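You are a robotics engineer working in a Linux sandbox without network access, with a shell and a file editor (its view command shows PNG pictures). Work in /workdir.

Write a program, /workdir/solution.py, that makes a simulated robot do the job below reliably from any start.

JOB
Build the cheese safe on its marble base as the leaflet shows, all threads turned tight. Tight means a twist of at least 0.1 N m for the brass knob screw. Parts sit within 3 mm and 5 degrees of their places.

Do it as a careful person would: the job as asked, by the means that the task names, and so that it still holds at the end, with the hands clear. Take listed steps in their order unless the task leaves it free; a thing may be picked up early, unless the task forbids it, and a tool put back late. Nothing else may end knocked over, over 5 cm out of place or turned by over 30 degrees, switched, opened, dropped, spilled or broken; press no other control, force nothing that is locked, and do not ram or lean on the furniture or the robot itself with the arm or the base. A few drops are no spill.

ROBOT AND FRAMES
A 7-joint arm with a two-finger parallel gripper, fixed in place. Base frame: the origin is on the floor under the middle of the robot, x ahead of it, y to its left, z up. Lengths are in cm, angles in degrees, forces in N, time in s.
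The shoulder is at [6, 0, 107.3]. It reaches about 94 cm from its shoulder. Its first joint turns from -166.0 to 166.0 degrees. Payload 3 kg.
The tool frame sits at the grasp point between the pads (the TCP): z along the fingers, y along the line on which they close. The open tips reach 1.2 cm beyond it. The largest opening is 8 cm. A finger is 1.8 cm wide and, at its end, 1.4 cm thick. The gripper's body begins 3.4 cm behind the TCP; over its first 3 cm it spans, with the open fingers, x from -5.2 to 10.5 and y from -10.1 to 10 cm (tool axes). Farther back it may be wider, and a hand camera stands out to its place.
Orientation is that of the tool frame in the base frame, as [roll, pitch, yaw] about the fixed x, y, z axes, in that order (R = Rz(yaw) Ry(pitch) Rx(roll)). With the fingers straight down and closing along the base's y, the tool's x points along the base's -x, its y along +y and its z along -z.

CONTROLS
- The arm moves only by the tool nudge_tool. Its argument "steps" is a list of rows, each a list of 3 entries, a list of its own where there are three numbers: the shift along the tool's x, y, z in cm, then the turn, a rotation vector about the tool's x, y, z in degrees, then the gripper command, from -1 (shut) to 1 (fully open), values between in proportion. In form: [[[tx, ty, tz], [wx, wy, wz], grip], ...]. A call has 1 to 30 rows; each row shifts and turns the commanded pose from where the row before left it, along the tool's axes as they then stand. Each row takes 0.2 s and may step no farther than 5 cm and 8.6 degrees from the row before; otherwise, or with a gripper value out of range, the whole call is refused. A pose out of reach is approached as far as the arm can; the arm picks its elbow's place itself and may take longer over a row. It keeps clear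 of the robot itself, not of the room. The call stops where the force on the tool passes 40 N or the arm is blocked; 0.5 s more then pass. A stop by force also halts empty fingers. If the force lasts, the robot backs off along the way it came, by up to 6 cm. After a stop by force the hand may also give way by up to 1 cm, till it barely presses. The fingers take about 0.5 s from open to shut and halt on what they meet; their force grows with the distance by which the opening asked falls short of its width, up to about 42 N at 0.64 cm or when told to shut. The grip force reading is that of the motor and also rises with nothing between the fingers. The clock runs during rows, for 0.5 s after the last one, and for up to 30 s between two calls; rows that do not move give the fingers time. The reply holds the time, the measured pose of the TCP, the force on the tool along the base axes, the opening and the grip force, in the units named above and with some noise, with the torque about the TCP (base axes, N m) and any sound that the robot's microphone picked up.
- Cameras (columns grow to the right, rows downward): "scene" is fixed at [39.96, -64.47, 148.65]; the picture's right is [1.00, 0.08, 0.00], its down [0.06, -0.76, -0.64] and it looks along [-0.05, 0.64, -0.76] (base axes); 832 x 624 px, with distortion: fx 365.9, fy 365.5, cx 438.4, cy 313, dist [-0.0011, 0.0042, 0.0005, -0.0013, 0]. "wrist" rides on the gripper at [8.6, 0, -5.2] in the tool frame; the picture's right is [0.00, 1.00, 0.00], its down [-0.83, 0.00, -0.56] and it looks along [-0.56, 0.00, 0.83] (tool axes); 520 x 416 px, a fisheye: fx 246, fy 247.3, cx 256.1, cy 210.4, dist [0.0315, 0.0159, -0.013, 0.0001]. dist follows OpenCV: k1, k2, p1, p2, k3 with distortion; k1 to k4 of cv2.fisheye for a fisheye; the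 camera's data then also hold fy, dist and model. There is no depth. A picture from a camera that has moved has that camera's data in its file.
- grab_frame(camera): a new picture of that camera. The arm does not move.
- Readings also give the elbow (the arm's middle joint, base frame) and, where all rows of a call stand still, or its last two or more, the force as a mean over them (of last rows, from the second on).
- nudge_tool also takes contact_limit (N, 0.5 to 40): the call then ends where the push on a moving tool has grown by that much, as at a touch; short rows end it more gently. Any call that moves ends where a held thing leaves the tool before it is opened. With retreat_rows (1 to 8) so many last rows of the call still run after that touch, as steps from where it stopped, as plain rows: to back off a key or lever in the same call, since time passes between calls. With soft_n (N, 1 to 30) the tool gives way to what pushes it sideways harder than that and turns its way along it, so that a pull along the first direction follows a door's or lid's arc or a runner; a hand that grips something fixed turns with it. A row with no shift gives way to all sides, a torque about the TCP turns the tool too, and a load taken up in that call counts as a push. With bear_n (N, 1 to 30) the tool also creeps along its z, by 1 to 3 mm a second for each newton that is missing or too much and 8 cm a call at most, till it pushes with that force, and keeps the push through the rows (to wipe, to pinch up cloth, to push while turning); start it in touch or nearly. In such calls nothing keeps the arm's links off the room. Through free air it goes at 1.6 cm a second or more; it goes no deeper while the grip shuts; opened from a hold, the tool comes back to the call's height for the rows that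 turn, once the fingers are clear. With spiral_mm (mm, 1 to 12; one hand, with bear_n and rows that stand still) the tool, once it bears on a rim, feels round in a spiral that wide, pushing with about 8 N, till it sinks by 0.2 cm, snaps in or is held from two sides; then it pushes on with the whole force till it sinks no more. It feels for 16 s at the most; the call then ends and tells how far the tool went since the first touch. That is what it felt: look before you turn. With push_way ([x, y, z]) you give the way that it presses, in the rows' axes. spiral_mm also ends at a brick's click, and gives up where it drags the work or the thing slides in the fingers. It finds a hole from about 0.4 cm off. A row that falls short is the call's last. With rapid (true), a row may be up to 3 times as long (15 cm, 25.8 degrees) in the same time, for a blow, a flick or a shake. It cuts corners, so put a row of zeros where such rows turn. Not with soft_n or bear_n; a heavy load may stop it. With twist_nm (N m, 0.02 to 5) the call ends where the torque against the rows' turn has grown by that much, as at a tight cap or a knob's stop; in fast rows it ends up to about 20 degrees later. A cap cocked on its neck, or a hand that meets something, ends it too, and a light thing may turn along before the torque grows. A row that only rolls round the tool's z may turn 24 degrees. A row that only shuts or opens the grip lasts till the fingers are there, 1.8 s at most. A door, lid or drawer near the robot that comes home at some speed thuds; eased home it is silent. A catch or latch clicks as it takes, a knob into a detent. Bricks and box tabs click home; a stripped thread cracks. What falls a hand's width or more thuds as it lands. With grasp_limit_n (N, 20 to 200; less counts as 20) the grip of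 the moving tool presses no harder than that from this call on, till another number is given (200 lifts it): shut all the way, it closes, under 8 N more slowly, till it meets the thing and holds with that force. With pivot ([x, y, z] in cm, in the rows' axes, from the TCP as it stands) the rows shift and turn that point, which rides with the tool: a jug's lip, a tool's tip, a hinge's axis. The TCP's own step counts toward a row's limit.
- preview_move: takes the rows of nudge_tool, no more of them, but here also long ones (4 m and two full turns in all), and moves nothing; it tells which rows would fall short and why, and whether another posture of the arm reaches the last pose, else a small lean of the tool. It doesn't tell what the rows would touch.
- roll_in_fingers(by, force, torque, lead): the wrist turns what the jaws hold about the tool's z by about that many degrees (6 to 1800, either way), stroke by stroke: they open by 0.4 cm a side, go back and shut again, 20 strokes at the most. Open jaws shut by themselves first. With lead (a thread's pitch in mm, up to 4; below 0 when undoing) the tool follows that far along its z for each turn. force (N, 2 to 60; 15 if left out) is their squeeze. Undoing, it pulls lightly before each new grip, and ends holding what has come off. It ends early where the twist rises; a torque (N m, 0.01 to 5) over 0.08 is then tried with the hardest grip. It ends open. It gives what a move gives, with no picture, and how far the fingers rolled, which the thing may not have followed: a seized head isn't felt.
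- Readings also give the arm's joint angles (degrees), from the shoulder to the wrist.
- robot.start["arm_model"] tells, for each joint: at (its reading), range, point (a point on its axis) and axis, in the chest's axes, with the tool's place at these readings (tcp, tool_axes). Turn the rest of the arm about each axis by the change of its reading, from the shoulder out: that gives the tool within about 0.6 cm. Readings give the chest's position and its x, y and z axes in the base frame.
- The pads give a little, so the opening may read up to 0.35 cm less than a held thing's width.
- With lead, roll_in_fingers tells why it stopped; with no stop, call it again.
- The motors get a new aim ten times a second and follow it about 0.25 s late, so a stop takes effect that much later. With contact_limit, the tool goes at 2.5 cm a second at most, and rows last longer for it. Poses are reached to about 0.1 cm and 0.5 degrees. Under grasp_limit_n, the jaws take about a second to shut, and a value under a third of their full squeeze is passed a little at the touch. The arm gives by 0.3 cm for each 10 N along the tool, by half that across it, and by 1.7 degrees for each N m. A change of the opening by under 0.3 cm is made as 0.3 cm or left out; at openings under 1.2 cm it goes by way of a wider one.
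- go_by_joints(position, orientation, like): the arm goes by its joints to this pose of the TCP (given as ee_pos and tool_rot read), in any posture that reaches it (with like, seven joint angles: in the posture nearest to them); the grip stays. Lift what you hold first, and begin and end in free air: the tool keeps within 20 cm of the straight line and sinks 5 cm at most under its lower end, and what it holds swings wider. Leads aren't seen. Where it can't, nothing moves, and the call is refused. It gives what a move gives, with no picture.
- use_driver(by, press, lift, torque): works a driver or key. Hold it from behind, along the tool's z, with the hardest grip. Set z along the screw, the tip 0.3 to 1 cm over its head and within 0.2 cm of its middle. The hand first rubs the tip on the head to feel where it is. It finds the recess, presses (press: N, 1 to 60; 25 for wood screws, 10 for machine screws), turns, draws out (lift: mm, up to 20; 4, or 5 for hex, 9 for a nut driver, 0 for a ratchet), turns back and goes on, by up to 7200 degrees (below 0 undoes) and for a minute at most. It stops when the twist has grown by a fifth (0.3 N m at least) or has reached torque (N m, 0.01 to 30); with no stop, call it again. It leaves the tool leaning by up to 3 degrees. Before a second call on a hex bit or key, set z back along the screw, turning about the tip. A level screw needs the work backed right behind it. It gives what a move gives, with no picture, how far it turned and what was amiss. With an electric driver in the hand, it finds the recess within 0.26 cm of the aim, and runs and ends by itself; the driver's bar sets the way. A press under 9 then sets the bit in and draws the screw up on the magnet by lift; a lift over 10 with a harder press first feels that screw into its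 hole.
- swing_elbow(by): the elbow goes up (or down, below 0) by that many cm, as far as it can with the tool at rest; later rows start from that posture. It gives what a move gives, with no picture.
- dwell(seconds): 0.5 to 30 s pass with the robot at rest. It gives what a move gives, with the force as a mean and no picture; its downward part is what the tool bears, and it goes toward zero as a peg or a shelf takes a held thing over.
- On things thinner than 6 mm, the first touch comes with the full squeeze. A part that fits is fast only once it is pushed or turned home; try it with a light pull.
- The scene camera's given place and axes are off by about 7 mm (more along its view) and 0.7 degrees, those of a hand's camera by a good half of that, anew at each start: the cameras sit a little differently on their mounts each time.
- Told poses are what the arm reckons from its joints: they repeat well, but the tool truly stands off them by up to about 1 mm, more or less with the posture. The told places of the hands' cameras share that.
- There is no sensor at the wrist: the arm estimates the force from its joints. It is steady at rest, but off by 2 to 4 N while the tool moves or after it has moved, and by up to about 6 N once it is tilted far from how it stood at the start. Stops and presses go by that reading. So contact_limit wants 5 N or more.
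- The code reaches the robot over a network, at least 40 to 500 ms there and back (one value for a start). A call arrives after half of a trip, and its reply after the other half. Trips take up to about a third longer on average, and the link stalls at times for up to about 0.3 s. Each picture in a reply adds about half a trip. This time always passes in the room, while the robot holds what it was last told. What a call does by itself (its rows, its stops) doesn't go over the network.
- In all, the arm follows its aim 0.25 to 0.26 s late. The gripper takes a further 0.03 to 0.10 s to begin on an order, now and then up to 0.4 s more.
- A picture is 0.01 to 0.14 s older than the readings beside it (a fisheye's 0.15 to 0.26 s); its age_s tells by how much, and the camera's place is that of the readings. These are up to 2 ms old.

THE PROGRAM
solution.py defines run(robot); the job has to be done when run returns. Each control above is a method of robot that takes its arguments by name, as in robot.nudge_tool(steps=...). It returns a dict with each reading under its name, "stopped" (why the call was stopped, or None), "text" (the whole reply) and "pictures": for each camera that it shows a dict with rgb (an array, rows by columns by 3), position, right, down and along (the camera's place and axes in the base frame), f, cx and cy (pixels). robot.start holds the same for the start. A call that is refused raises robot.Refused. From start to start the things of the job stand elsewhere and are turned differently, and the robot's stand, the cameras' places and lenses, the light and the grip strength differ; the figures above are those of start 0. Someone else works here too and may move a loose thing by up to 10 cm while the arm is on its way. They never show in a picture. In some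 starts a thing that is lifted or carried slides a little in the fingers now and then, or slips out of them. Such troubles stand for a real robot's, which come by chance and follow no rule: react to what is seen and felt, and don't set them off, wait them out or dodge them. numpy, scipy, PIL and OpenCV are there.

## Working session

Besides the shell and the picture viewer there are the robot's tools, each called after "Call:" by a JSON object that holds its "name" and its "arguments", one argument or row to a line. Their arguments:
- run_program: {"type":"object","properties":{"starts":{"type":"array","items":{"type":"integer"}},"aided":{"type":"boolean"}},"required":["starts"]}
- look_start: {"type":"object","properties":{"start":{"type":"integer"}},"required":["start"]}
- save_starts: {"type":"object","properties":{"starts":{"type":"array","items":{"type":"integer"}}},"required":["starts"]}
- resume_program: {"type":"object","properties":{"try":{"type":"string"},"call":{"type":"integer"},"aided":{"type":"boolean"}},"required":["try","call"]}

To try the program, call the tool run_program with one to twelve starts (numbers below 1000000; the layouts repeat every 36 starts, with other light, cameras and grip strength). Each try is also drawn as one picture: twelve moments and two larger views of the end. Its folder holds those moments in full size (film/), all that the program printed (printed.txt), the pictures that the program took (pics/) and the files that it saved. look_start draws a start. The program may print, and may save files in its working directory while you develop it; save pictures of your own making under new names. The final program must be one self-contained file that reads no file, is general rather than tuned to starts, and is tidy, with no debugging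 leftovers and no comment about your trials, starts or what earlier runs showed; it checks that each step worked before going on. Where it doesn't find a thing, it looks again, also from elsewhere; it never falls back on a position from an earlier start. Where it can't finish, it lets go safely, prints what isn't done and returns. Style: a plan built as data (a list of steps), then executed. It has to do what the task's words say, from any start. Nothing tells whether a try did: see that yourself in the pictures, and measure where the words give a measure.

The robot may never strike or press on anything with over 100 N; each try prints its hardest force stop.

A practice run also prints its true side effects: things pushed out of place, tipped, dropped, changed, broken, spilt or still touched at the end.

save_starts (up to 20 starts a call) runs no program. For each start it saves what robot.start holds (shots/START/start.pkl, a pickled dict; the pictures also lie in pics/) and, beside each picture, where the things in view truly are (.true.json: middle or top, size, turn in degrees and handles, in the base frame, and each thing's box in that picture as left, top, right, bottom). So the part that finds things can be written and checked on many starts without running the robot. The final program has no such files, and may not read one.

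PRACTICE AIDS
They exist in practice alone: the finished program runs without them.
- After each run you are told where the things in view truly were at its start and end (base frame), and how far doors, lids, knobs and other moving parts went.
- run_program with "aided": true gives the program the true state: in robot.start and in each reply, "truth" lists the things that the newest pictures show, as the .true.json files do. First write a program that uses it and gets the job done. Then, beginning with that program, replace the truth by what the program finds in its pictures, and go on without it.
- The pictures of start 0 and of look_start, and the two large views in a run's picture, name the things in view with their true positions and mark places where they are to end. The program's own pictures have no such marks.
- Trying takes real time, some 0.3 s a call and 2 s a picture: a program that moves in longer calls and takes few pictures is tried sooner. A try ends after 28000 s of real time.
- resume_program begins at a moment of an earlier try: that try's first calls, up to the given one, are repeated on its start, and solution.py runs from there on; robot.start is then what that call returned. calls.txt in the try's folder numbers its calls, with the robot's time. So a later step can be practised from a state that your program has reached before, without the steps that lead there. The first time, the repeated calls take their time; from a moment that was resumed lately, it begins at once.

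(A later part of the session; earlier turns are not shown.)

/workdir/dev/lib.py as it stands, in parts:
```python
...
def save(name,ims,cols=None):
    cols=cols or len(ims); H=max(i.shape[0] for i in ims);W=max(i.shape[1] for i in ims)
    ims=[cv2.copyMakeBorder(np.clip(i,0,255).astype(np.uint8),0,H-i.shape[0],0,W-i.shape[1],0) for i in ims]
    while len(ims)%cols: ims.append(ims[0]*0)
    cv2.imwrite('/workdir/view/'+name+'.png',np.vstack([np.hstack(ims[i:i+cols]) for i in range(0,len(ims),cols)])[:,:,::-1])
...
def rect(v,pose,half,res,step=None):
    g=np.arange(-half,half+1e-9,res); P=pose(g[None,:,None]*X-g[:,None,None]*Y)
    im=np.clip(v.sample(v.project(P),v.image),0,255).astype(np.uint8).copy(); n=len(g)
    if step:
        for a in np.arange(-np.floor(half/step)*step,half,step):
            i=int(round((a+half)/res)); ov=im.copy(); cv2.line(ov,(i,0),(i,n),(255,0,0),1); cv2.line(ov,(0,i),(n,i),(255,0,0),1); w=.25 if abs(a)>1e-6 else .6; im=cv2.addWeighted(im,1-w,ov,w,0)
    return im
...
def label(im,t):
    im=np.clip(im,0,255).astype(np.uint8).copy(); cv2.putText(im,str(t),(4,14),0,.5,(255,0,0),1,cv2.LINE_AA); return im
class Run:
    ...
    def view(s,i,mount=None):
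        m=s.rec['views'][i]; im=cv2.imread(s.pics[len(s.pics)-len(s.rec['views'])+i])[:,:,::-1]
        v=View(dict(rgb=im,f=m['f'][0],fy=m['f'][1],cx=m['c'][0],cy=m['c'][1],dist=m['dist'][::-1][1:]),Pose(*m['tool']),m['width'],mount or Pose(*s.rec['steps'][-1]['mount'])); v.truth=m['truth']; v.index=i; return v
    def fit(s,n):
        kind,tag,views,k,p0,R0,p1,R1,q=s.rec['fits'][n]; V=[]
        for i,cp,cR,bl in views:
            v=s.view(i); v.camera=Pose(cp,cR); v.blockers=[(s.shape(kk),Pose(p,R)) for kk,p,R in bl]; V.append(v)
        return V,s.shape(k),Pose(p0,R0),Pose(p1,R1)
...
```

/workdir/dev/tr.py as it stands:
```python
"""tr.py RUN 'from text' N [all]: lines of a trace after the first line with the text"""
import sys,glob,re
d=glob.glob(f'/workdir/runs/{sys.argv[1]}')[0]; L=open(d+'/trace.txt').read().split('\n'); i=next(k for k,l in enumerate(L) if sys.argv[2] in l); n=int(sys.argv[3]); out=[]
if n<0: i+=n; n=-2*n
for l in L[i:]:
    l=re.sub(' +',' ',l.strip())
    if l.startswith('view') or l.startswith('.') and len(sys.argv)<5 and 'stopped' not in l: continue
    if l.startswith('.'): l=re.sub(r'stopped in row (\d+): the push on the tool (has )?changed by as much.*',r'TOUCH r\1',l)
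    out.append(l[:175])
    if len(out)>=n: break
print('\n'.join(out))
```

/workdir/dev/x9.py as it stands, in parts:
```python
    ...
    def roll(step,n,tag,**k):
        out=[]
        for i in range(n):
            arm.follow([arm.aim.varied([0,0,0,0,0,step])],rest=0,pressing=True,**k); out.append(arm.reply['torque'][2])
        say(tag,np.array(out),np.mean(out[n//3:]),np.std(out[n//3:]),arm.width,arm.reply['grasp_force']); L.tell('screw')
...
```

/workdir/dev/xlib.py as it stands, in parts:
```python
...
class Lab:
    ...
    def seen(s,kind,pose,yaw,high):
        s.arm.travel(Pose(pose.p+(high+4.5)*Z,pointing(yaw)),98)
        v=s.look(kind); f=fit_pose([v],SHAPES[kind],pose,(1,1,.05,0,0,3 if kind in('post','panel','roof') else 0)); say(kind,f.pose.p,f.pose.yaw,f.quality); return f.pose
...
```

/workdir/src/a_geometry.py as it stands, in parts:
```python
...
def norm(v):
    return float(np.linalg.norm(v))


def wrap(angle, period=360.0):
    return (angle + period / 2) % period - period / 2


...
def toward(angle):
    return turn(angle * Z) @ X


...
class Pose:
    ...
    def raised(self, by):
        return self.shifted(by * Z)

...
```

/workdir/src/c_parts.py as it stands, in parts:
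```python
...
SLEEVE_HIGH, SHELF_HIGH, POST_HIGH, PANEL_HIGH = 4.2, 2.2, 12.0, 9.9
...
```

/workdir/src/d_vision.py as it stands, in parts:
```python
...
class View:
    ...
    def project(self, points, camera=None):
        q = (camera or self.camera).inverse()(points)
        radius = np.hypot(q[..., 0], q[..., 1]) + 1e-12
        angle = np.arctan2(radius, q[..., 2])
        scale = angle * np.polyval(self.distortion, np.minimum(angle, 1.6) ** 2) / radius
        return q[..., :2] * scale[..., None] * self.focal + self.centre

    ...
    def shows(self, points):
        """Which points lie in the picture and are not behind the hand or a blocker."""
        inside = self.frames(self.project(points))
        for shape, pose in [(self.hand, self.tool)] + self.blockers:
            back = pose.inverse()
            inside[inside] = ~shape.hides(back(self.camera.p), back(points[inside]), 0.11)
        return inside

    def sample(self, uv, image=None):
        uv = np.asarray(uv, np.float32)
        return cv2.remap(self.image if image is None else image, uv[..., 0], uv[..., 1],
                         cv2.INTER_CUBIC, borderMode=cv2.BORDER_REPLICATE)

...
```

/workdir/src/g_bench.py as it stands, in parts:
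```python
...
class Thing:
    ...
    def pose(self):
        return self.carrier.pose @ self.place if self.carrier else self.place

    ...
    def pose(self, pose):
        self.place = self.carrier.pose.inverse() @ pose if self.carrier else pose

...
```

```bash
cd /workdir && cat > dev/t_groove.py <<'E'
exec(open('/workdir/dev/lib.py').read())
import re
def notch(views,pose):
    out=[]
    for v in views:
        pts=np.array([[pose(POST_HIGH*Z+r*toward(a)+s*toward(a+90)) for r in (.68,.82,.95) for s in (-.15,0,.15)] for a in range(0,360,90)])
        ref=pose(np.array([(x,y,POST_HIGH) for x in (-.75,.75) for y in (-.75,.75)]+[(0,0,POST_HIGH)]))
        if not v.shows(pose(POST_HIGH*Z+.2*Z)[None])[0]: continue
        L=lambda p: np.log(v.sample(v.project(p)).sum(-1)+10)
        out.append(np.median(L(ref[None]))-L(pts).mean(1))
    d=np.mean(out,0) if out else np.zeros(4); return d+np.roll(d,-1),d
ims=[]
for d in sorted(glob.glob('/workdir/runs/0[25][12589]_start*')):
    try: R=Run(d.split('/')[-1])
    except Exception: continue
    if int(d.split('/')[-1][:3])<28: continue
    res={3:[],1:[],'m':[]}; F=R.rec['fits']; seen=[]
    for n,f in enumerate(F):
        if f[0]=='post' and f[1]=='' :
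            V,sh,p0,p1=R.fit(n); T=[t for t in V[-1].truth if t['name']=='grooved post' and norm((t['centre']-p1.p)[:2])<.5 and t['tilt']<3]
            key=(V[0].index,tuple((p1.p[:2]).round(0)))
            if not T or any(k==V[0].index and norm(p-p1.p)<1 for k,p in seen): continue
            seen.append((V[0].index,p1.p))
            k=round(wrap(T[0]['yaw']-p1.yaw)/90)%4; s,dd=notch(V,p1)
            m=s[k]-np.delete(s,k).max(); res[len(V)].append(round(float(m),2))
            if m<.1 and len(ims)<12: ims+=[label(rect(v,p1.raised(POST_HIGH),2,.02),f'{d[14:]} {n} {k}') for v in V]
    print(d[14:],res[3],res[1])
if ims: save('t',ims[:12],6)
E
python3 dev/t_groove.py
```

```text
028_start11 [] []
028_start2 [1.03, 1.39, 1.21, 0.95, 0.84, 0.91, 1.01, 0.93] [0.03, 0.17, 1.74, 0.98]
029_start10 [1.0, 1.38, 1.13, 0.91, 0.86, 0.79, 0.92, 1.03] [-0.2, 0.01, 0.23, 0.88]
029_start12 [1.1, 1.34, 1.21, 1.0] [0.79, 0.0, 0.17]
029_start28 [0.88, 1.11, 1.09, 0.78] [-0.14, 0.72]
029_start29 [1.19, 1.27, 1.27, 0.87, 0.93, 1.13, 1.12, 0.75] [1.07, 0.07, 0.34, 0.9]
029_start4 [1.19, 1.08, 1.08, 0.91, 1.07, 0.94, 0.81, 1.33] [-0.2, 0.72, 0.34, 1.39]
029_start6 [] []
029_start7 [0.92, 1.42, 1.06, 0.98, 1.22, 0.97, 1.01, 1.21] [0.07, 0.59, 0.56, 1.36]
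029_start8 [1.0, 1.09, 0.89, 0.8] []
051_start20 [0.92, 1.12, 1.08, 0.75, 1.24, 1.5, 1.15, 0.76] [0.99, 0.93, 0.27, 1.45]
052_start13 [1.1, 1.27, 0.95, 0.72, 1.16, 1.34, 1.02, 0.79] [1.13, 0.13, 0.21, 1.37]
052_start14 [1.01, 1.06, 0.73, 0.61, 0.9, 0.96, 0.73, 0.75] [-0.07, 0.91, 0.23, 1.24]
052_start15 [1.0, 1.46, 1.3, 0.67, 1.03, 1.12, 0.96, 1.19] [-0.11, 0.91, 0.56, 1.19]
052_start16 [1.04, 1.4, 0.89, 0.94, 0.99, 0.82, 0.96, 1.17] [0.01, 0.07, 0.0, 1.06]
052_start17 [1.12, 1.14, 1.0, 0.75] [0.77]
052_start18 [0.99, 1.25, 0.99, 0.84, 0.96, 0.83, 0.86, 1.36] [-0.03, 0.37, 0.38, 1.33]
052_start21 [0.89, 1.03, 0.9, 0.83, 0.82, 0.43, 0.9, 1.16] [-0.19, 0.4, 0.33, 0.56]
052_start22 [1.3, 1.16, 1.07, 0.86, 1.19, 0.78, 0.94, 1.49] [-0.24, 0.15, 0.15, 1.17]
```

```bash
cd /workdir && python3 dev/tr.py 052_start17 'STEP set post 2' 42 a | cut -c1-170; cat dev/shots.py; cat src/e_tracing.py
```

```text
STEP set post 2 call 111 cpu 46
grasp post yaw 90.0 tilt 0.0 (1.0, 0.08, 0.08) [ 0. 0. 10.5] to base 0.0
. 112 305.4 [47.98, 52.21, 91.0] [180.0, 0.5, -125.3] [-0.46, -1.43, 0.75] 5.58
. 113 309.9 [22.9, 58.0, 98.7] [-179.8, 0.2, -150.2] [0.51, -0.53, -1.05] 5.58
fit 59 stand [36] q0.98 n444 [ 0.01 -0.07 -0. 0. 0. 0.05] | [18.72 59.01 74.06] 29.57 T [0.02 0.01 0.06] 91 tilt 0
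. 115 315.6 [22.91, 57.95, 89.78] [-179.8, 0.2, -150.2] [-1.07, -1.46, 0.81] 5.58
fit 60 stand [37] q0.94 n430 [ 0. 0. 0.02 0. 0. -0.12] | [18.72 59.01 74.08] 29.45 T [0.02 0.01 0.08] 90 tilt 0
. 117 318.0 [22.91, 57.95, 89.79] [-179.8, 0.2, -150.7] [-0.73, -1.12, 1.57] 3.58
. 118 319.6 [22.91, 57.95, 89.78] [-179.8, 0.2, -150.7] [-0.68, -1.02, 1.64] 3.58
. 119 322.9 [22.9, 57.92, 85.26] [-179.8, 0.2, -150.7] [-0.39, -0.76, 0.45] 3.58
. 120 324.5 [22.9, 57.92, 85.26] [-179.8, 0.2, -150.7] [-0.34, -0.82, 0.74] 2.18
width post 2.18
. 121 326.9 [22.91, 57.91, 87.57] [-179.8, 0.2, -150.7] [0.2, -0.75, -1.37] 2.18
. 122 328.8 [24.89, 55.88, 89.64] [-179.8, -0.1, -147.7] [-1.1, -0.9, -0.2] 0.0 stopped in row 5: the held thing left the tool; the commanded pose is now the measured one
TROUBLE set post 2 it slipped out of the fingers
. 123 330.2 [24.89, 55.9, 89.63] [-179.8, 0.0, -147.8] [-0.3, -1.19, 0.15] 0.0
. 124 332.7 [24.9, 55.86, 92.18] [-179.8, 0.0, -147.8] [-0.45, -0.79, -1.28] 0.0
. 125 335.6 [24.91, 55.89, 98.79] [-179.8, 0.0, -147.8] [-0.59, -0.87, -1.24] 0.0
. 126 337.4 [24.91, 55.89, 98.79] [-179.8, 0.0, -147.8] [-0.58, -0.89, -1.29] 7.97
. 127 341.1 [22.86, 57.95, 98.75] [180.0, -0.1, -108.8] [-1.07, 0.26, 0.25] 7.97
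fit 61 stand [38] q0.69 n347 [0. 0.01 0. 0. 0. 0.29] | [18.72 59.02 74.06] 29.74 T [0.02 0.02 0.06] 91 tilt 0
fit 62 post [38] q0.31 n135 [-0.06 0.01 -0.02 0. -0. -0. ] | [22.78 57.94 74.83] -60.27 T [ 1.27 -2.27 -0.07] 1 tilt 31
. 129 343.2 [22.86, 57.95, 98.75] [180.0, -0.1, -108.8] [-1.09, 0.24, 0.22] 7.97
. 130 350.1 [25.11, 58.82, 98.77] [-179.8, 0.1, 85.5] [0.2, -1.5, -1.5] 7.97
. 131 351.7 [25.09, 58.83, 98.77] [-179.8, 0.1, 86.4] [0.66, -1.56, -2.1] 7.97
. 133 356.7 [27.79, 56.46, 98.77] [-179.9, 0.2, 11.3] [-0.87, -0.71, -0.6] 7.97
. 135 361.6 [26.17, 53.1, 98.82] [179.9, 0.3, -63.5] [-1.36, -1.1, -0.03] 7.97
. 137 366.6 [22.53, 53.81, 98.77] [179.9, 0.0, -138.5] [0.19, -1.09, 0.02] 7.97
. 139 371.6 [22.32, 57.49, 98.8] [-179.9, 0.1, 146.2] [0.13, -0.54, 0.98] 7.97
TRACE post [24.81 55.81 74.36]
TRUTH post [([21.5, 60.2, 80.9], -61.0, 31), ([19.4, 63.9, 80.9], -61.0, 11)]
fit 63 fallen post [43, 39, 42, 40, 41] q0.37 n506 [0.05 0.07 0. 0. 0. 1.38] | [20.92 62.35 76.26] 65.78 T [ 1.52 -1.55 1.36] 127 tilt 11
fit 64 fallen post [43, 39, 42, 40, 41] q0.32 n547 [-0.03 0.01 0. 0. 0. 1.47] | [20.84 61.54 76.26] 110.87 T [-0.66 1.34 1.36] 172 tilt 31
fit 65 fallen post [43, 39, 42, 40, 41] q0.31 n623 [ 0.02 -0.03 0. 0. 0. 1.39] | [20.89 61.05 76.26] 149.79 T [-0.61 0.85 1.36] -149 tilt 31
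fit 66 fallen post [43, 39, 42, 40, 41] q0.36 n660 [-0. -0.1 0. 0. 0. 3.12] | [21.02 61.29 76.26] -157.48 T [-0.48 1.09 1.36] -96 tilt 31
fit 67 fallen post [43, 39, 42, 40, 41] q0.35 n731 [-0.05 -0.03 0. 0. 0. -1.65] | [20.82 61.8 76.26] -124.76 T [-0.68 1.6 1.36] -64 tilt 31
fit 68 fallen post [43, 39, 42, 40, 41] q0.35 n694 [ 0.02 -0. 0. 0. 0. 1.05] | [20.89 61.53 76.26] -68.05 T [-0.61 1.33 1.36] -7 tilt 31
fit 69 fallen post [43, 39, 42, 40, 41] q0.38 n717 [-0.06 0.01 0. 0. 0. -0.72] | [20.81 60.19 76.26] -27.82 T [-0.69 -0.01 1.36] 33 tilt 31
fit 70 fallen post [43, 39, 42, 40, 41] q0.41 n710 [-0.06 0.09 0. 0. 0. 5.93] | [20.81 59.82 76.26] 26.83 T [-0.69 -0.38 1.36] 88 tilt 31
fit 71 fallen post [43, 39, 42, 40, 41] q0.44 n710 [ 0.08 0.01 0. -0.14 -0.67 0.89] | [20.89 59.83 76.26] 27.72 T [-0.68 -0.35 1.36] 89 tilt 31
fit 72 fallen post [43, 39, 42, 40, 41] q0.27 n713 [-0.13 0.15 0. -0. -0. 0.73] | [23.54 68.71 77.36] -4.32 T [ 1.59 2.53 -3.54] 57 tilt 31
fit 73 fallen post [43, 39, 42, 40, 41] q0.30 n812 [ 0. -0.15 0. 0. 0. 1.11] | [22.18 65.56 77.36] -3.94 T [ 0.27 -0.63 -3.54] 57 tilt 31
exec(open('/workdir/dev/lib.py').read())
R=Run(sys.argv[1]); ids=eval(sys.argv[2]); save('shots',[label(R.view(i).image,i) for i in ids],int(sys.argv[3]) if len(sys.argv)>3 else 3)

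# ------------------------------------------------------------------------------ fallen parts

BINS, BIN_OFFSET, BIN_SIZE = (32, 56, 80), (22, 24, 44), np.float32([0.12, 0.025, 0.035])
SLID_ON_TABLE = grid(x=(1.5, 0.15), y=(1.5, 0.15), rz=(4.5, 1.5))
UPRIGHT, UPSIDE_DOWN, ON_SIDE = np.eye(3), turn(180 * unit(X + Y)), turn(90 * X)
# How a part may lie on something level. Any other way counts as leaning.
LANDINGS = {"sleeve": [UPRIGHT, ON_SIDE], "shelf": [UPRIGHT], "post": [UPRIGHT, ON_SIDE], "panel": [ON_SIDE],
            "roof": [UPRIGHT], "knob": [UPRIGHT, UPSIDE_DOWN, ON_SIDE], "screw": [UPSIDE_DOWN, turn(77 * X)],
            "driver": [ON_SIDE]}
# The turns about its middle after which a part fills about the same space.
LOOKALIKES = {"post": [turn(a * Z) for a in range(45, 360, 45)], "driver": [turn(90 * Z)], "panel": [turn(90 * Y)],
              "roof": [turn(45 * Z)], "screw": [UPSIDE_DOWN]}


def colour_bins(view, on_table, scale):
    """Each pixel's colour relative to that of the table within some pixels of it, which evens out the light."""
    colours = tints(cv2.GaussianBlur(view.image, (0, 0), 0.7))
    small, weights = colours[::4, ::4], np.float32(on_table[::4, ::4, None])
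    trust = weights
    for _ in range(3):
        sums = np.dstack([small * trust, trust])
        sums = cv2.GaussianBlur(sums, (0, 0), scale / 4) + 0.02 * sums.mean((0, 1))
        table = sums[..., :3] / (sums[..., 3:] + 1e-9)
        trust = weights / (1 + (((small - table) / BIN_SIZE) ** 2).sum(-1, keepdims=True) ** 2)
    colours -= cv2.resize(np.float32(table), colours.shape[1::-1])
    colours[(colours[..., 0] < -1) & (colours[..., 2] < 0.5)] = (-1.5, 0, 0)     # black has no hue
    return np.ravel_multi_index(np.moveaxis((colours / BIN_SIZE + BIN_OFFSET).astype(int), -1, 0), BINS, mode="clip")


def blur_for(kind):
    return 70 if kind in ("shelf", "roof") else 20


def palette(bins, spread):
    """How common each colour is among the given ones, with some spread in brightness."""
    counts = np.bincount(bins, minlength=np.prod(BINS)).reshape(BINS) / max(len(bins), 1)
    return ndimage.gaussian_filter(counts.astype(np.float32), (spread, 0.8, 0.8)).ravel()


def render(view, items, margin):
    """For each pixel, the distance to the nearest of the (shape, pose) items and its index; -1 for none."""
    height, width = view.image.shape[:2]
    uv = np.stack(np.meshgrid(np.arange(0.5, width, 2), np.arange(0.5, height, 2)), -1).reshape(-1, 2)
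    rays, eye, far = view.rays(uv), view.camera.p, 200.0
    distances, indices = np.where(view.frames(uv), far, 0), np.full(len(uv), -1)
    for index, (shape, pose) in enumerate(items + [(view.hand, view.tool)]):
        back, offset = pose.inverse(), pose(shape.middle) - eye
        beyond = norm(offset) ** 2 - (norm(np.ptp(shape.cloud, axis=0)) / 2 + margin) ** 2
        near = np.flatnonzero((rays @ offset > np.sqrt(max(beyond, 0))) | (beyond < 0))
        hit = far * shape.entries(back(eye), back(eye + far * rays[near]), margin)
        nearer = hit < distances[near]
        distances[near[nearer]], indices[near[nearer]] = hit[nearer], index
    return [np.kron(a.reshape(height // 2, -1), np.ones((2, 2), a.dtype))
            for a in (distances.astype(np.float32), indices.astype(np.int8))]


class Clues:
    """Where pictures show a part's colours in place of what is known to be there. The scene's first item is the table."""

    def __init__(self, views, scene, part):
        self.views, self.kind, self.shape = views, part.kind, FALLEN_SHAPES[part.kind]
        self.relief = Relief(scene, 0)
        self.distances, indices = map(np.array, zip(*(render(view, scene, 0.2) for view in views)))
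        self.distances[indices < 0] = 0
        bins = np.array([colour_bins(view, index == 0, blur_for(part.kind)) for view, index in zip(views, indices)])
        signs = np.zeros(bins.shape, np.float32)
        for index in np.unique(indices):
            where = indices == index
            signs[where] = ((part.colours / (part.colours + palette(bins[where], 0.7) + 2e-4)) ** 2)[bins[where]]
        self.signs = [(sign + cv2.morphologyEx(sign, cv2.MORPH_CLOSE, np.ones((7, 7)))) / 2 for sign in signs]

    def at(self, points):
        """From 0 to 1, how much the pictures speak for the part being at each point."""
        total, count = 0, min(1.0, 0.2 * len(self.views))
        for view, distances, signs in zip(self.views, self.distances, self.signs):
            u, v = np.clip(view.project(points) + 0.5, 0, np.array(signs.shape[::-1]) - 1).astype(int).T
            shown = np.linalg.norm(points - view.camera.p, axis=-1) < distances[v, u].T + 0.6
            total, count = total + shown * signs[v, u].T, count + shown
        return total / count

    def spots(self, low, high, count):
        """The likeliest places for the part in a box, among those that are near to something it could rest on."""
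        size = np.ptp(self.shape.cloud, axis=0)
        ticks = [np.arange(a, b, np.clip(size.min() / 2, 0.5, 0.9)) for a, b in zip(low, high)]
        level = np.stack(np.meshgrid(*ticks[:2], [0.0], indexing="ij"), -1)[:, :, 0]
        score = ndimage.uniform_filter(np.stack([np.float32(self.at(level + z * Z)) for z in ticks[2]], -1), 2)
        best = np.argsort(-score, axis=None)[:20000]
        spots = np.transpose([t[i] for t, i in zip(ticks, np.unravel_index(best, score.shape))])
        spots = spots[spots[:, 2] - self.relief.widened(2).at(spots) < size.max() + 0.3]
        for _ in range(count):
            if len(spots):
                yield spots[0]
                spots = spots[np.linalg.norm((spots - spots[0])[:, :2], axis=1) > 3]

    def settle(self, spot):
        """Breeds resting poses around a spot toward those that cover the clues best.

        Gives the best score, and (pose, whether it is level) for each of the part's landings and for leaning.
        """
        shape, rng, relief = self.shape, np.random.default_rng(0), self.relief.widened(-0.25)
        size = np.ptp(shape.cloud, axis=0)
        points = (rng.random((20000, 3)) - 0.5) * (size + 2) + shape.middle
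        depths, gap = shape.depths(points), min(0.9, 0.4 * size.max())
        inside, outside = points[depths > 0][:50], points[(depths < -gap / 2) & (depths > -gap)][:40]
        centre, score, found = inside.mean(0), 0.0, []
        for landing in LANDINGS[self.kind] + [None]:
            level = landing is not None
            R = turn(rng.uniform(0, 360, (200, 1)) * Z) @ landing if level else Rotation.random(1000, rng).as_matrix()
            p = spot - np.einsum("nij,nj->ni", R, rng.choice(inside, len(R)) - centre)
            for scale in np.geomspace(1, 0.12, 14):
                turns = R.transpose(0, 2, 1)
                p[:, 2] -= relief.gap((shape.cloud - centre) @ turns + p[:, None])
                within, without = (self.at((points - centre) @ turns + p[:, None]) for points in (inside, outside))
                scores = within.mean(1) - 0.7 * without.mean(1)
                best = np.argsort(-scores)[:12 if level else 40]
                pose = Pose(p[best[0]], R[best[0]]) @ Pose(-centre)
                jolts = rng.normal(size=(8 * len(best), 6)) * scale * (1, 1, 0, not level, not level, 1)
                jolts[:len(best)] = 0
                p = np.tile(p[best], (8, 1)) + jolts[:, :3] * (0.15 + 0.04 * size.max())
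                R = turn(jolts[:, 3:] * 90 / (3 + size.max())) @ np.tile(R[best], (8, 1, 1))
            score, found = max(score, scores.max()), found + [(pose, level)]
        return score, found

    def misfit(self, pose):
        """How far the part would hover over what is known, or sink into it."""
        points = pose(self.shape.cloud)
        return max(self.relief.widened(0.5).gap(points), -self.relief.widened(-0.5).gap(points), 0)


def turned_about_middle(shape, pose, R):
    return pose @ Pose(shape.middle - R @ shape.middle, R)


def fit_fallen(views, kind, pose, level=False, doubt=1.0):
    """Refines the pose of a part that may lie anyhow, or that stays as level as it is."""
    shape = FALLEN_SHAPES[kind]
    tips, spin = min(8.0, 40 / np.ptp(shape.cloud, axis=0).max()), 0 if kind in ROUND + ("screw",) else 6
    frame = Pose(pose(shape.middle), None if level else pose.R)
    spread = doubt * np.array([0.4, 0.4, 0, 0, 0, 6] if level else [0.4, 0.4, 0.4, tips, tips, spin])
    fit = fit_pose(views, shape, pose, spread, frame, reaches=(7, 5, 4, 3, 2, 1.5, 1.5)[-3 - round(4 * doubt):])
    dbg_fit(kind, views, shape, pose, fit, "fallen")
    return fit


def fit_lookalikes(views, kind, pose, level):
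    """Of the poses nearby that fill about the same space, the one whose edges fit best."""
    shape, fits = FALLEN_SHAPES[kind], []
    for R in [np.eye(3)] + LOOKALIKES.get(kind, []):
        start = turned_about_middle(shape, pose, R)
        if level:
            start = next(sweep(views, shape, start, Pose(start(shape.middle)), SLID_ON_TABLE), start)
        fits.append(fit_fallen(views, kind, start, level, 0.5 if level else 1.0))
    return fit_fallen(views, kind, max(fits, key=lambda fit: fit.support).pose, doubt=0.3)
```

```bash
cd /workdir && python3 dev/shots.py 052_start17 "[39,41,43]"; grep -h 'guess\|TRUTH\|TRACE' runs/052_start17/trace.txt | head -14 | cut -c1-150; sed -n 1,149p src/b_shapes.py
```

```text
TRACE post [24.81 55.81 74.36]
TRUTH post [([21.5, 60.2, 80.9], -61.0, 31), ([19.4, 63.9, 80.9], -61.0, 11)]
guess post (0.23, 0.43) 710 [20.82 59.85 82.26] 0.69 (0.43, 0.36, 0.37)
guess post (0.22, 0.41) 744 [20.8  59.89 82.22] 0.61 (0.41, 0.35, 0.34)
guess post (0.21, 0.37) 576 [22.89 61.06 77.87] 74.5 (-0.34, 0.36, 0.37)
guess post (0.11, 0.49) 317 [48.16 39.83 91.33] 89.33 (0.42, 0.49, 0.26)
guess post (0.19, 0.33) 634 [21.93 59.59 82.23] 0.47 (0.33, 0.24, 0.33, 0.33)
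guess post (0.18, 0.29) 369 [22.53 58.56 77.35] 89.92 (0.32, 0.29, 0.16)
TRUTH post [([21.5, 60.2, 80.9], -61.0, 31), ([19.4, 63.9, 80.9], -61.0, 11)]
guess post (0.19, 0.31) 702 [22.05 59.35 82.29] 0.34 (0.31, 0.19, 0.18, 0.28)
TRUTH post [([21.5, 60.2, 80.9], -61.0, 31), ([19.4, 63.9, 80.9], -61.0, 11)]
guess post (0.17, 0.33) 646 [21.66 59.53 82.27] 0.24 (0.33, 0.17, 0.21, 0.15)
TRUTH post [([21.5, 60.2, 80.9], -61.0, 31), ([19.4, 63.9, 80.9], -61.0, 11)]
guess post (0.11, 0.37) 444 [48.16 39.81 91.31] 85.95 (0.35, 0.32, 0.06, 0.37)

# ------------------------------------------------------------------------------------ shapes

# What tells an edge's inside from its outside, as weights on the picture's red, green and blue.
ANY, DARK, GREEN, WHITE, BLUE = np.array([[0, 0, 0], [-0.58, -0.58, -0.58], [-1.6, 1.6, 0],
                                          [-0.2, 0.2, 1.0], [-1.0, -0.2, 1.2]])


class Shape:
    """A part as points on its edges and as convex solids that hide what lies behind them."""

    def __init__(self):
        self.rows = np.zeros((0, 12))   # point, tangent, inward direction, contrast
        self.walls = []                 # round walls: their outlines depend on the viewpoint
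        self.solids = []                # each as (plane normals, plane offsets)
        self.cloud = np.zeros((0, 3))   # points all over its surface, for keeping clear of it

    def add(self, points, tangents, inward, contrast):
        columns = np.broadcast_arrays(points, tangents, inward, contrast)
        self.rows = np.vstack([self.rows, np.hstack(columns)])
        return self

    def line(self, a, b, step, inward=Z, contrast=ANY):
        a, b = np.array(a, float), np.array(b, float)
        n = max(1, round(norm(b - a) / step))
        share = (np.arange(n)[:, None] + 1.0) / (n + 1)
        return self.add(a + share * (b - a), unit(b - a), inward, contrast)

    def outline(self, corners, z, step, contrast=ANY):
        """A level polygon, given anticlockwise."""
        points = np.array([(x, y, z) for x, y in corners])
        for a, b in zip(points, np.roll(points, -1, 0)):
            self.line(a, b, step, np.cross(Z, unit(b - a)), contrast)
        return self

    def ring(self, radius, z, count, contrast=ANY, centre=(0, 0)):
        angles = 2 * np.pi * (np.arange(count) + 0.5) / count
        out = np.c_[np.cos(angles), np.sin(angles), np.zeros(count)]
        return self.add(radius * out + (*centre, z), np.cross(Z, out), -out, contrast)

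    def block(self, low, high):
        self.solids.append((np.vstack([np.eye(3), -np.eye(3)]), np.r_[high, -np.array(low)]))
        ticks = [np.linspace(a, b, min(int((b - a) / 1.5) + 2, 21)) for a, b in zip(low, high)]
        points = np.stack(np.meshgrid(*ticks), -1).reshape(-1, 3)
        self.cloud = np.vstack([self.cloud, points[((points == low) | (points == high)).any(1)]])
        return self

    def drum(self, radius, low, high):
        normals = np.array([toward(a) for a in range(0, 360, 18)] + [Z, -Z])
        self.solids.append((normals, np.r_[np.full(20, radius * 0.985), high, -low]))
        rim = radius * normals[:20:1 if radius > 2 else 2]
        self.cloud = np.vstack([self.cloud] + [rim + z * Z for z in np.linspace(
            low, high, int((high - low) / 1.5) + 2)])
        return self

    def include(self, other, pose):
        """Takes in another shape; its round walls count only where they share this one's axis."""
        rows = other.rows
        self.add(pose(rows[:, :3]), rows[:, 3:6] @ pose.R.T, rows[:, 6:9] @ pose.R.T, rows[:, 9:])
        if norm(pose.p[:2]) < 0.2 and pose.lean < 3:
            self.walls += [(z + pose.p[2], *rest) for z, *rest in other.walls]
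        self.solids += [(n @ pose.R.T, d + n @ pose.R.T @ pose.p) for n, d in other.solids]
        self.cloud = np.vstack([self.cloud, pose(other.cloud)])
        return self

    def wall(self, profile, step, contrast=ANY, oval=1.0):
        """The outline of a round wall through (height, radius) pairs; oval scales it along y."""
        heights, radii = np.array(profile, float).T
        z = np.arange(heights[0] + step / 2, heights[-1], step)
        radius = np.interp(z, heights, radii)
        slope = (np.interp(z + 0.02, heights, radii) - np.interp(z - 0.02, heights, radii)) / 0.04
        self.walls.append((z, radius, slope, contrast, oval))
        return self

    def edges(self, eye):
        """The edge rows as seen from a point in the shape's own frame."""
        rows = [self.rows]
        distance, facing = max(np.hypot(eye[0], eye[1]), 1e-6), unit(eye * (1, 1, 0))
        for z, radius, slope, contrast, oval in self.walls:
            cos = (radius + slope * (eye[2] - z)) / distance
            keep = np.abs(cos) < 0.9
            cos, sin = cos[keep, None], np.sqrt(1 - cos[keep, None] ** 2)
            for side in (1, -1):
                out = cos * facing + side * sin * np.cross(Z, facing)
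                rows.append(np.hstack([out * (1, oval, 0) * radius[keep, None] + z[keep, None] * Z,
                                       unit(Z + slope[keep, None] * out), -out,
                                       np.broadcast_to(contrast, out.shape)]))
        return np.vstack(rows)

    def entries(self, eye, points, margin):
        """At what share of the way to each point a ray enters the solids, grown by the margin; 1 if never."""
        first = np.ones(len(points))
        for normals, offsets in self.solids:
            room = offsets + margin - normals @ eye
            rate = (points - eye) @ normals.T
            at = room / np.where(np.abs(rate) < 1e-9, 1e-9, rate)
            enters = np.where(rate < -1e-9, at, 0).max(1)
            leaves = np.where(rate >= -1e-9, at, 1).min(1)
            first = np.where(enters < leaves, np.minimum(first, enters), first)
        return first

    def hides(self, eye, points, margin):
        return self.entries(eye, points, margin) < 1

    def depths(self, points):
        """About how far inside the solids the points are; below zero outside."""
        return np.max([(offsets - points @ normals.T).min(1) for normals, offsets in self.solids], 0)

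    @property
    def middle(self):
        return (self.cloud.min(0) + self.cloud.max(0)) / 2


class Relief:
    """The heights of some (shape, pose) items over a floor, as a map."""

    STEP, CORNER, SIZE = 0.25, np.array([-50, -75]), 760

    def __init__(self, items, floor):
        self.heights = np.full((self.SIZE, self.SIZE), floor, np.float32)
        for shape, pose in items:
            corners, back = self.cells(pose(shape.cloud)), pose.inverse()
            i, j = np.mgrid[tuple(slice(c.min(), c.max() + 1) for c in corners)].reshape(2, -1)
            feet = np.c_[self.CORNER + self.STEP * np.c_[i, j], np.zeros(len(i))]
            tops = 1e6 * (1 - shape.entries(back(feet.mean(0) + 1e6 * Z), back(feet), 0))
            self.heights[i, j] = np.maximum(self.heights[i, j], tops)

    def cells(self, points):
        cells = np.clip((points[..., :2] - self.CORNER) / self.STEP + 0.5, 0, self.SIZE - 1).astype(int)
        return cells[..., 0], cells[..., 1]

    def widened(self, by):
        """With everything wider by so much on each side, or narrower if it is below zero."""
        relief, size = copy(self), 2 * round(abs(by) / self.STEP) + 1
        disc = cv2.getStructuringElement(cv2.MORPH_ELLIPSE, (size, size))
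        relief.heights = (cv2.dilate if by > 0 else cv2.erode)(self.heights, disc)
        return relief

    def at(self, points):
        return self.heights[self.cells(points)]

    def gap(self, points):
        """How far a body of points is over the relief."""
        return (points[..., 2] - self.at(points)).min(-1)


def rectangle(length, width, x=0.0, y=0.0):
    return [(x + i * length / 2, y + j * width / 2) for i, j in ((1, 1), (-1, 1), (-1, -1), (1, -1))]
```

View /workdir/view/shots.png

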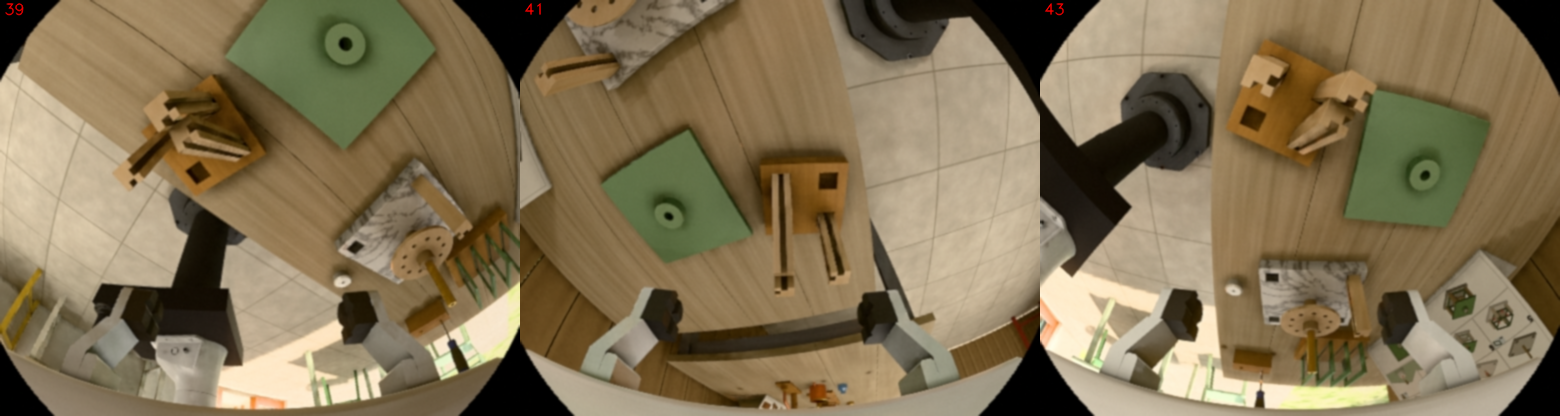

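```bash
cd /workdir && python3 dev/tr.py 052_start14 'STEP run the screw' 100 a | grep -v 'fallen' | cut -c1-160 | head -60;  python3 dev/tr.py 052_start22 'STEP run the screw' 100 | grep -v 'fallen' | cut -c1-160 | head -22
```

```text
STEP run the screw into the knob call 331 cpu 65
grasp screw yaw 90.0 tilt 10.0 (0.36, 10.0, 0.0) [0. 0. 2.76] to base 0.0
. 332 892.4 [40.49, 54.46, 96.27] [-179.8, 10.3, -128.8] [-0.09, -0.64, -0.64] 2.4
. 333 897.4 [61.77, 21.79, 98.76] [-179.9, 10.1, -133.0] [-0.72, -0.19, 0.46] 2.4
fit 138 block [88] q0.71 n144 [-0.03 -0.05 -0.01 0. 0. 0.01] | [65.85 26.07 73.96] -42.8 T [-0.05 -0.13 0.01] 0 tilt 0
. 335 906.6 [61.79, 21.72, 82.02] [-179.9, 10.1, -133.0] [0.18, -1.03, 0.72] 2.4
fit 139 block [89] q0.62 n55 [-0.01 -0.02 -0.01 0. 0. 0.03] | [65.84 26.05 73.96] -42.78 T [-0.06 -0.15 0.01] 0 tilt 0
. 337 909.1 [61.79, 21.72, 82.02] [-179.9, 10.1, -133.0] [0.19, -1.07, 0.74] 2.4
. 338 910.8 [61.79, 21.72, 82.02] [-179.9, 10.1, -133.0] [0.19, -1.12, 0.75] 2.4
. 339 913.8 [63.86, 23.88, 80.47] [-179.9, 10.1, -133.0] [-0.34, -1.69, 0.17] 2.4
. 340 916.9 [63.8, 23.81, 79.81] [-179.9, 10.1, -133.0] [-0.4, -1.7, 2.0] 2.4 stopped in row 11: the force on the tool changed by as much as was asked; the comm
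. 341 918.6 [63.81, 23.81, 79.9] [-179.9, 10.1, -133.0] [-0.08, -0.99, 0.82] 2.4
. 342 920.3 [63.82, 23.81, 79.92] [-179.9, 10.1, -133.0] [-0.01, -0.85, 0.89] 0.94
width screw 0.94
. 343 922.8 [63.75, 23.84, 82.09] [-179.9, 10.1, -133.0] [-0.91, -1.82, -0.94] 0.94
. 344 925.9 [61.76, 21.71, 84.08] [-179.9, 10.1, -133.0] [-0.28, -0.25, -0.55] 0.94
. 345 930.5 [46.41, 38.1, 88.74] [-179.9, 10.1, -130.5] [0.1, -0.8, -1.5] 0.0 stopped in row 18: the held thing left the tool; the commanded pose is now the mea
TROUBLE run the screw into the knob it slipped out of the fingers
. 346 932.0 [46.41, 38.11, 88.72] [180.0, 10.0, -130.5] [-0.5, -1.46, -0.84] 0.0
. 347 934.6 [46.42, 38.1, 91.2] [180.0, 10.0, -130.5] [-1.03, -1.01, -1.38] 0.0
. 348 937.6 [46.45, 38.11, 98.68] [179.9, 10.0, -130.5] [-0.7, 0.21, -0.56] 0.0
. 349 939.5 [46.45, 38.11, 98.68] [179.9, 10.0, -130.5] [-0.73, 0.25, -0.6] 8.01
. 350 941.1 [46.45, 38.11, 98.68] [179.9, 10.0, -130.5] [-0.73, 0.25, -0.59] 8.01
. 351 948.1 [47.98, 40.6, 98.65] [-179.9, 0.3, 56.6] [-0.2, -1.1, 0.1] 8.01
. 352 950.1 [47.98, 40.62, 98.62] [-179.9, 0.0, 58.3] [-0.85, -0.7, -0.26] 8.01
. 354 955.4 [49.31, 37.26, 98.58] [-179.9, 0.2, -16.5] [-0.01, -1.28, 1.0] 8.01
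. 356 960.6 [46.36, 35.06, 98.66] [180.0, 0.2, -91.7] [0.14, -0.88, 0.51] 8.01
. 358 965.9 [43.5, 37.38, 98.65] [179.9, -0.3, -166.8] [0.21, -1.47, 0.19] 8.01
. 360 971.2 [44.99, 40.7, 98.66] [180.0, -0.1, 118.3] [-0.58, -0.96, 0.25] 8.01
TRACE screw [46.42 38.12 74.27]
TRUTH screw [([47.0, 36.9, 77.4], -41.0, 0)]
guess screw (0.51, 0.56) 240 [67.22 32.51 74.39] 77.05 (0.48, 0.56, 0.21)
guess screw (0.49, 0.6) 261 [47.08 36.79 77.43] 0.52 (0.6, 0.39, 0.35)
guess screw (0.48, 0.43) 280 [59.58 24.85 74.7 ] 0.33 (0.43, 0.42, 0.15)
guess screw (0.45, 0.57) 320 [38.91 38.44 74.38] 78.09 (0.44, 0.57, -0.87)
. 362 989.4 [44.32, 37.96, 91.58] [-180.0, -0.1, 156.9] [-0.09, -0.23, 0.0] 8.01
. 364 996.2 [46.85, 33.76, 82.12] [-180.0, 0.0, -93.3] [-0.61, -0.82, 0.41] 8.01
. 366 1002.7 [49.9, 37.64, 86.96] [179.9, 0.3, 16.7] [-0.96, -1.71, 0.02] 8.01
guess screw (0.47, 0.55) 284 [47.05 36.82 77.48] 4.33 (0.56, 0.29, 0.55, 0.53)
TRUTH screw [([47.0, 36.9, 77.4], -41.0, 0)]
grasp screw yaw -175.0 tilt 10.0 (1.0, 9.88, 4.33) [0. 0. 2.76] to base 0.0
. 368 1010.4 [49.9, 37.64, 86.96] [179.9, 0.3, 16.7] [-0.92, -1.73, -0.03] 2.4
. 369 1017.3 [47.32, 36.0, 98.62] [175.7, 8.8, -106.8] [-0.02, -0.11, 0.03] 2.4
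. 371 1025.5 [47.26, 36.03, 83.8] [175.7, 8.8, -106.8] [-0.92, -0.85, 1.83] 2.4
. 373 1027.6 [47.26, 36.02, 83.8] [175.7, 8.8, -106.8] [-0.93, -0.85, 1.93] 2.4
. 374 1029.4 [47.26, 36.02, 83.8] [175.7, 8.8, -106.8] [-0.91, -0.86, 1.93] 2.4
. 375 1032.8 [47.13, 36.76, 79.38] [175.7, 8.8, -106.8] [0.55, -1.05, 1.0] 2.4
. 376 1034.1 [47.12, 36.83, 79.54] [175.9, 9.0, -106.8] [-0.29, -2.09, 4.36] 0.0 stopped in row 1: the force on the tool passed its limit at 40 N (the readings 
width screw 0.0
. 377 1035.8 [47.12, 36.82, 79.54] [175.9, 9.0, -106.8] [-0.14, -0.45, 0.35] 2.4 stops so far: 1, the hardest at 40 N
STEP run the screw into the knob call 374 cpu 63
grasp screw yaw -50.0 tilt 10.0 (0.38, 10.0, 0.0) [0. 0. 2.76] to base 0.0
fit 141 block [106] q0.87 n120 [-0.03 0.01 -0.01 0. 0. -0.16] | [72.55 14.31 74.02] -19.87 T [0.05 0.01 0.07] 0 tilt 0
fit 142 block [107] q0.83 n106 [ 0.02 0.02 -0.04 0. 0. 0.05] | [72.57 14.34 73.98] -19.83 T [0.07 0.04 0.03] 0 tilt 0
. 383 927.6 [71.59, 11.48, 79.89] [-179.9, -9.8, 110.4] [1.6, 1.3, 3.7] 2.37 stopped in row 11: the force on the tool changed by as much as was asked; the comma
width screw 0.93
fit 143 base [108] q0.84 n219 [ 0. 0.01 -0.02 0. 0. -0.12] | [41.37 35.06 74. ] 44.41 T [ 0.07 -0.04 -0.03] 89 tilt 0
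fit 144 held screw [108] q0.88 n32 [-0.03 0.04 -0. -0. -0. 0. ] | [41.45 35.18 93.99] 104.28 T [ 0.05 -0.02 -0.11] -1 tilt 2
fit 145 held screw [109] q0.91 n33 [-0.01 -0. -0. -0. -0. 0. ] | [41.45 35.12 91.5 ] 104.28 T [-0.05 0.02 -0.1 ] -1 tilt 2
fit 146 base [109] q0.88 n190 [-0. -0. -0.02 0. 0. -0.02] | [41.36 35.06 74. ] 44.39 T [ 0.06 -0.04 -0.02] 89 tilt 0
. 394 953.3 [41.53, 35.15, 94.07] [-179.9, -9.8, -125.7] [-0.14, 1.12, 3.32] 0.0 stopped in row 3: the held thing left the tool; the commanded pose is now the m
TROUBLE run the screw into the knob it slipped out of the fingers
fit 147 base [110] q0.91 n242 [-0.01 0.01 -0.03 0. 0. 0.07] | [41.36 35.07 73.99] 44.46 T [ 0.06 -0.03 -0.03] 89 tilt 0
screw colour 0.0
elbow 4.88
TRACE screw [41.44 35.14 74.32]
TRUTH screw [([40.0, 39.3, 87.8], 19.0, 77)]
guess screw (0.52, -0.78) 0 [58.06 29.57 74.45] 77.0 (0.34, -0.78, 0.45)
guess screw (0.52, 0.55) 211 [62.77 40.42 74.75] 179.65 (0.55, 0.48, 0.26)
guess screw (0.51, -0.78) 0 [60.13 32.79 74.76] 180.0 (-0.78, -0.78, 0.26)
guess screw (0.5, 0.15) 6 [56.65 28.22 74.44] 103.03 (0.23, 0.15, 0.42)
elbow 6.99
```

```bash
cd /workdir && cat > /tmp/t.py <<'E'
exec(open('/workdir/dev/lib.py').read())
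ims=[]
def crop(v,p,half=30,size=260):
    u=v.project(np.array(p,float)); k=size/(2*half); M=np.array([[k,0,-(u[0]-half)*k],[0,k,-(u[1]-half)*k]])
    return label(cv2.warpAffine(v.image,M,(size,size),flags=cv2.INTER_CUBIC),v.index)
R=Run('052_start22'); g=R.rec['guesses'][0]; print(g['views'],[ (x['views']) for x in R.rec['guesses']])
ims+=[crop(R.view(i),[40,39.3,87.8],45) for i in g['views']]+[crop(R.view(107),[71.5,11.5,78.7],45)]
ims+=[crop(R.view(i),[62.77,40.42,74.75]) for i in g['views'][:3]]+[crop(R.view(i),[58.06,29.57,74.45]) for i in g['views'][:3]]
R=Run('052_start14'); print([ (x['views']) for x in R.rec['guesses']]); g=R.rec['guesses'][0]
ims+=[crop(R.view(i),[47,36.9,77.4]) for i in g['views'][:3]]+[crop(R.view(i),[47,36.9,77.4]) for i in R.rec['guesses'][1]['views'][:3]]
ims+=[crop(R.view(i),[46.5,38,77]) for i in R.rec['guesses'][-1]['views'][:3]]+[crop(R.view(i),[67.22,32.51,74.39]) for i in g['views'][:1]]+[crop(R.view(i),[38.91,38.44,74.39]) for i in g['views'][:2]]
save('t',ims,6)
E
python3 /tmp/t.py; grep 'guess\|TRUTH\|TROUBLE' runs/052_start14/trace.txt | sed -n 9,22p | cut -c1-140;  grep 'guess\|TRUTH\|TROUBLE' runs/052_start22/trace.txt | sed -n 8,16p | cut -c1-140
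```

```text
[111, 112, 113, 114, 115] [[111, 112, 113, 114, 115], [116, 117, 118, 111, 113, 115], [119, 120, 121, 111, 113, 115], [122, 123, 124, 111, 113, 115], [125, 126, 127, 111, 113, 115], [111, 112, 113, 114, 115, 128, 129, 130, 131, 132, 133, 134, 135, 136, 137, 138, 139, 140], [141, 142, 143, 111, 113, 115]]
[[90, 91, 92, 93, 94], [95, 96, 97, 90, 92, 94], [100, 101, 102, 103, 104], [105, 106, 107, 100, 102, 104]]
TROUBLE run the screw into the knob the fingers missed the screw
TRUTH screw [([46.5, 38.0, 77.0], -11.0, 77)]
guess screw (0.52, 0.44) 179 [67.52 32.49 74.72] 0.11 (0.44, 0.4, 0.33)
guess screw (0.49, 0.42) 296 [59.84 25.05 74.39] 103.01 (0.37, 0.42, 0.34)
guess screw (0.48, 0.46) 118 [50.05 44.46 74.39] 77.15 (0.43, 0.46, 0.37)
guess screw (0.47, 0.51) 321 [38.83 38.56 74.29] 77.31 (-0.78, 0.51, -0.05)
guess screw (0.49, 0.57) 324 [38.72 38.58 74.4 ] 76.75 (0.47, 0.57, -0.29, 0.51)
guess screw (0.0, 0.48) 330 [38.98 38.76 74.74] 179.49 (0.48, 0.43, 0.27)
TRUTH screw [([46.5, 38.0, 77.0], -11.0, 77)]
TROUBLE run the screw into the knob the hand cannot get at the screw
TROUBLE run the screw into the knob the hand cannot get at the screw
TROUBLE run the screw into the knob the hand cannot get at the screw
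TROUBLE run the screw into the knob the hand cannot get at the screw
TROUBLE run the screw into the knob the hand cannot get at the screw
guess screw (0.52, 0.43) 330 [62.86 40.4  74.76] 172.15 (0.4, 0.41, 0.29, 0.43)
guess screw (0.0, 0.44) 331 [62.48 40.23 74.39] 77.05 (0.41, 0.44, 0.23)
TRUTH screw []
guess screw (0.45, -0.78) 0 [57.4  29.03 74.76] 0.0 (-0.78, -0.78, 0.42, 0.23)
guess screw (0.13, -0.78) 0 [56.34 28.37 74.76] 180.0 (-0.78, 0.28, -0.05)
TRUTH screw []
guess screw (0.47, -0.78) 0 [58.34 29.94 74.76] 180.0 (-0.78, -0.78, 0.45, -0.78)
guess screw (0.15, 0.44) 128 [58.32 28.47 76.63] 85.79 (0.37, 0.4, 0.44)
TRUTH screw []
```

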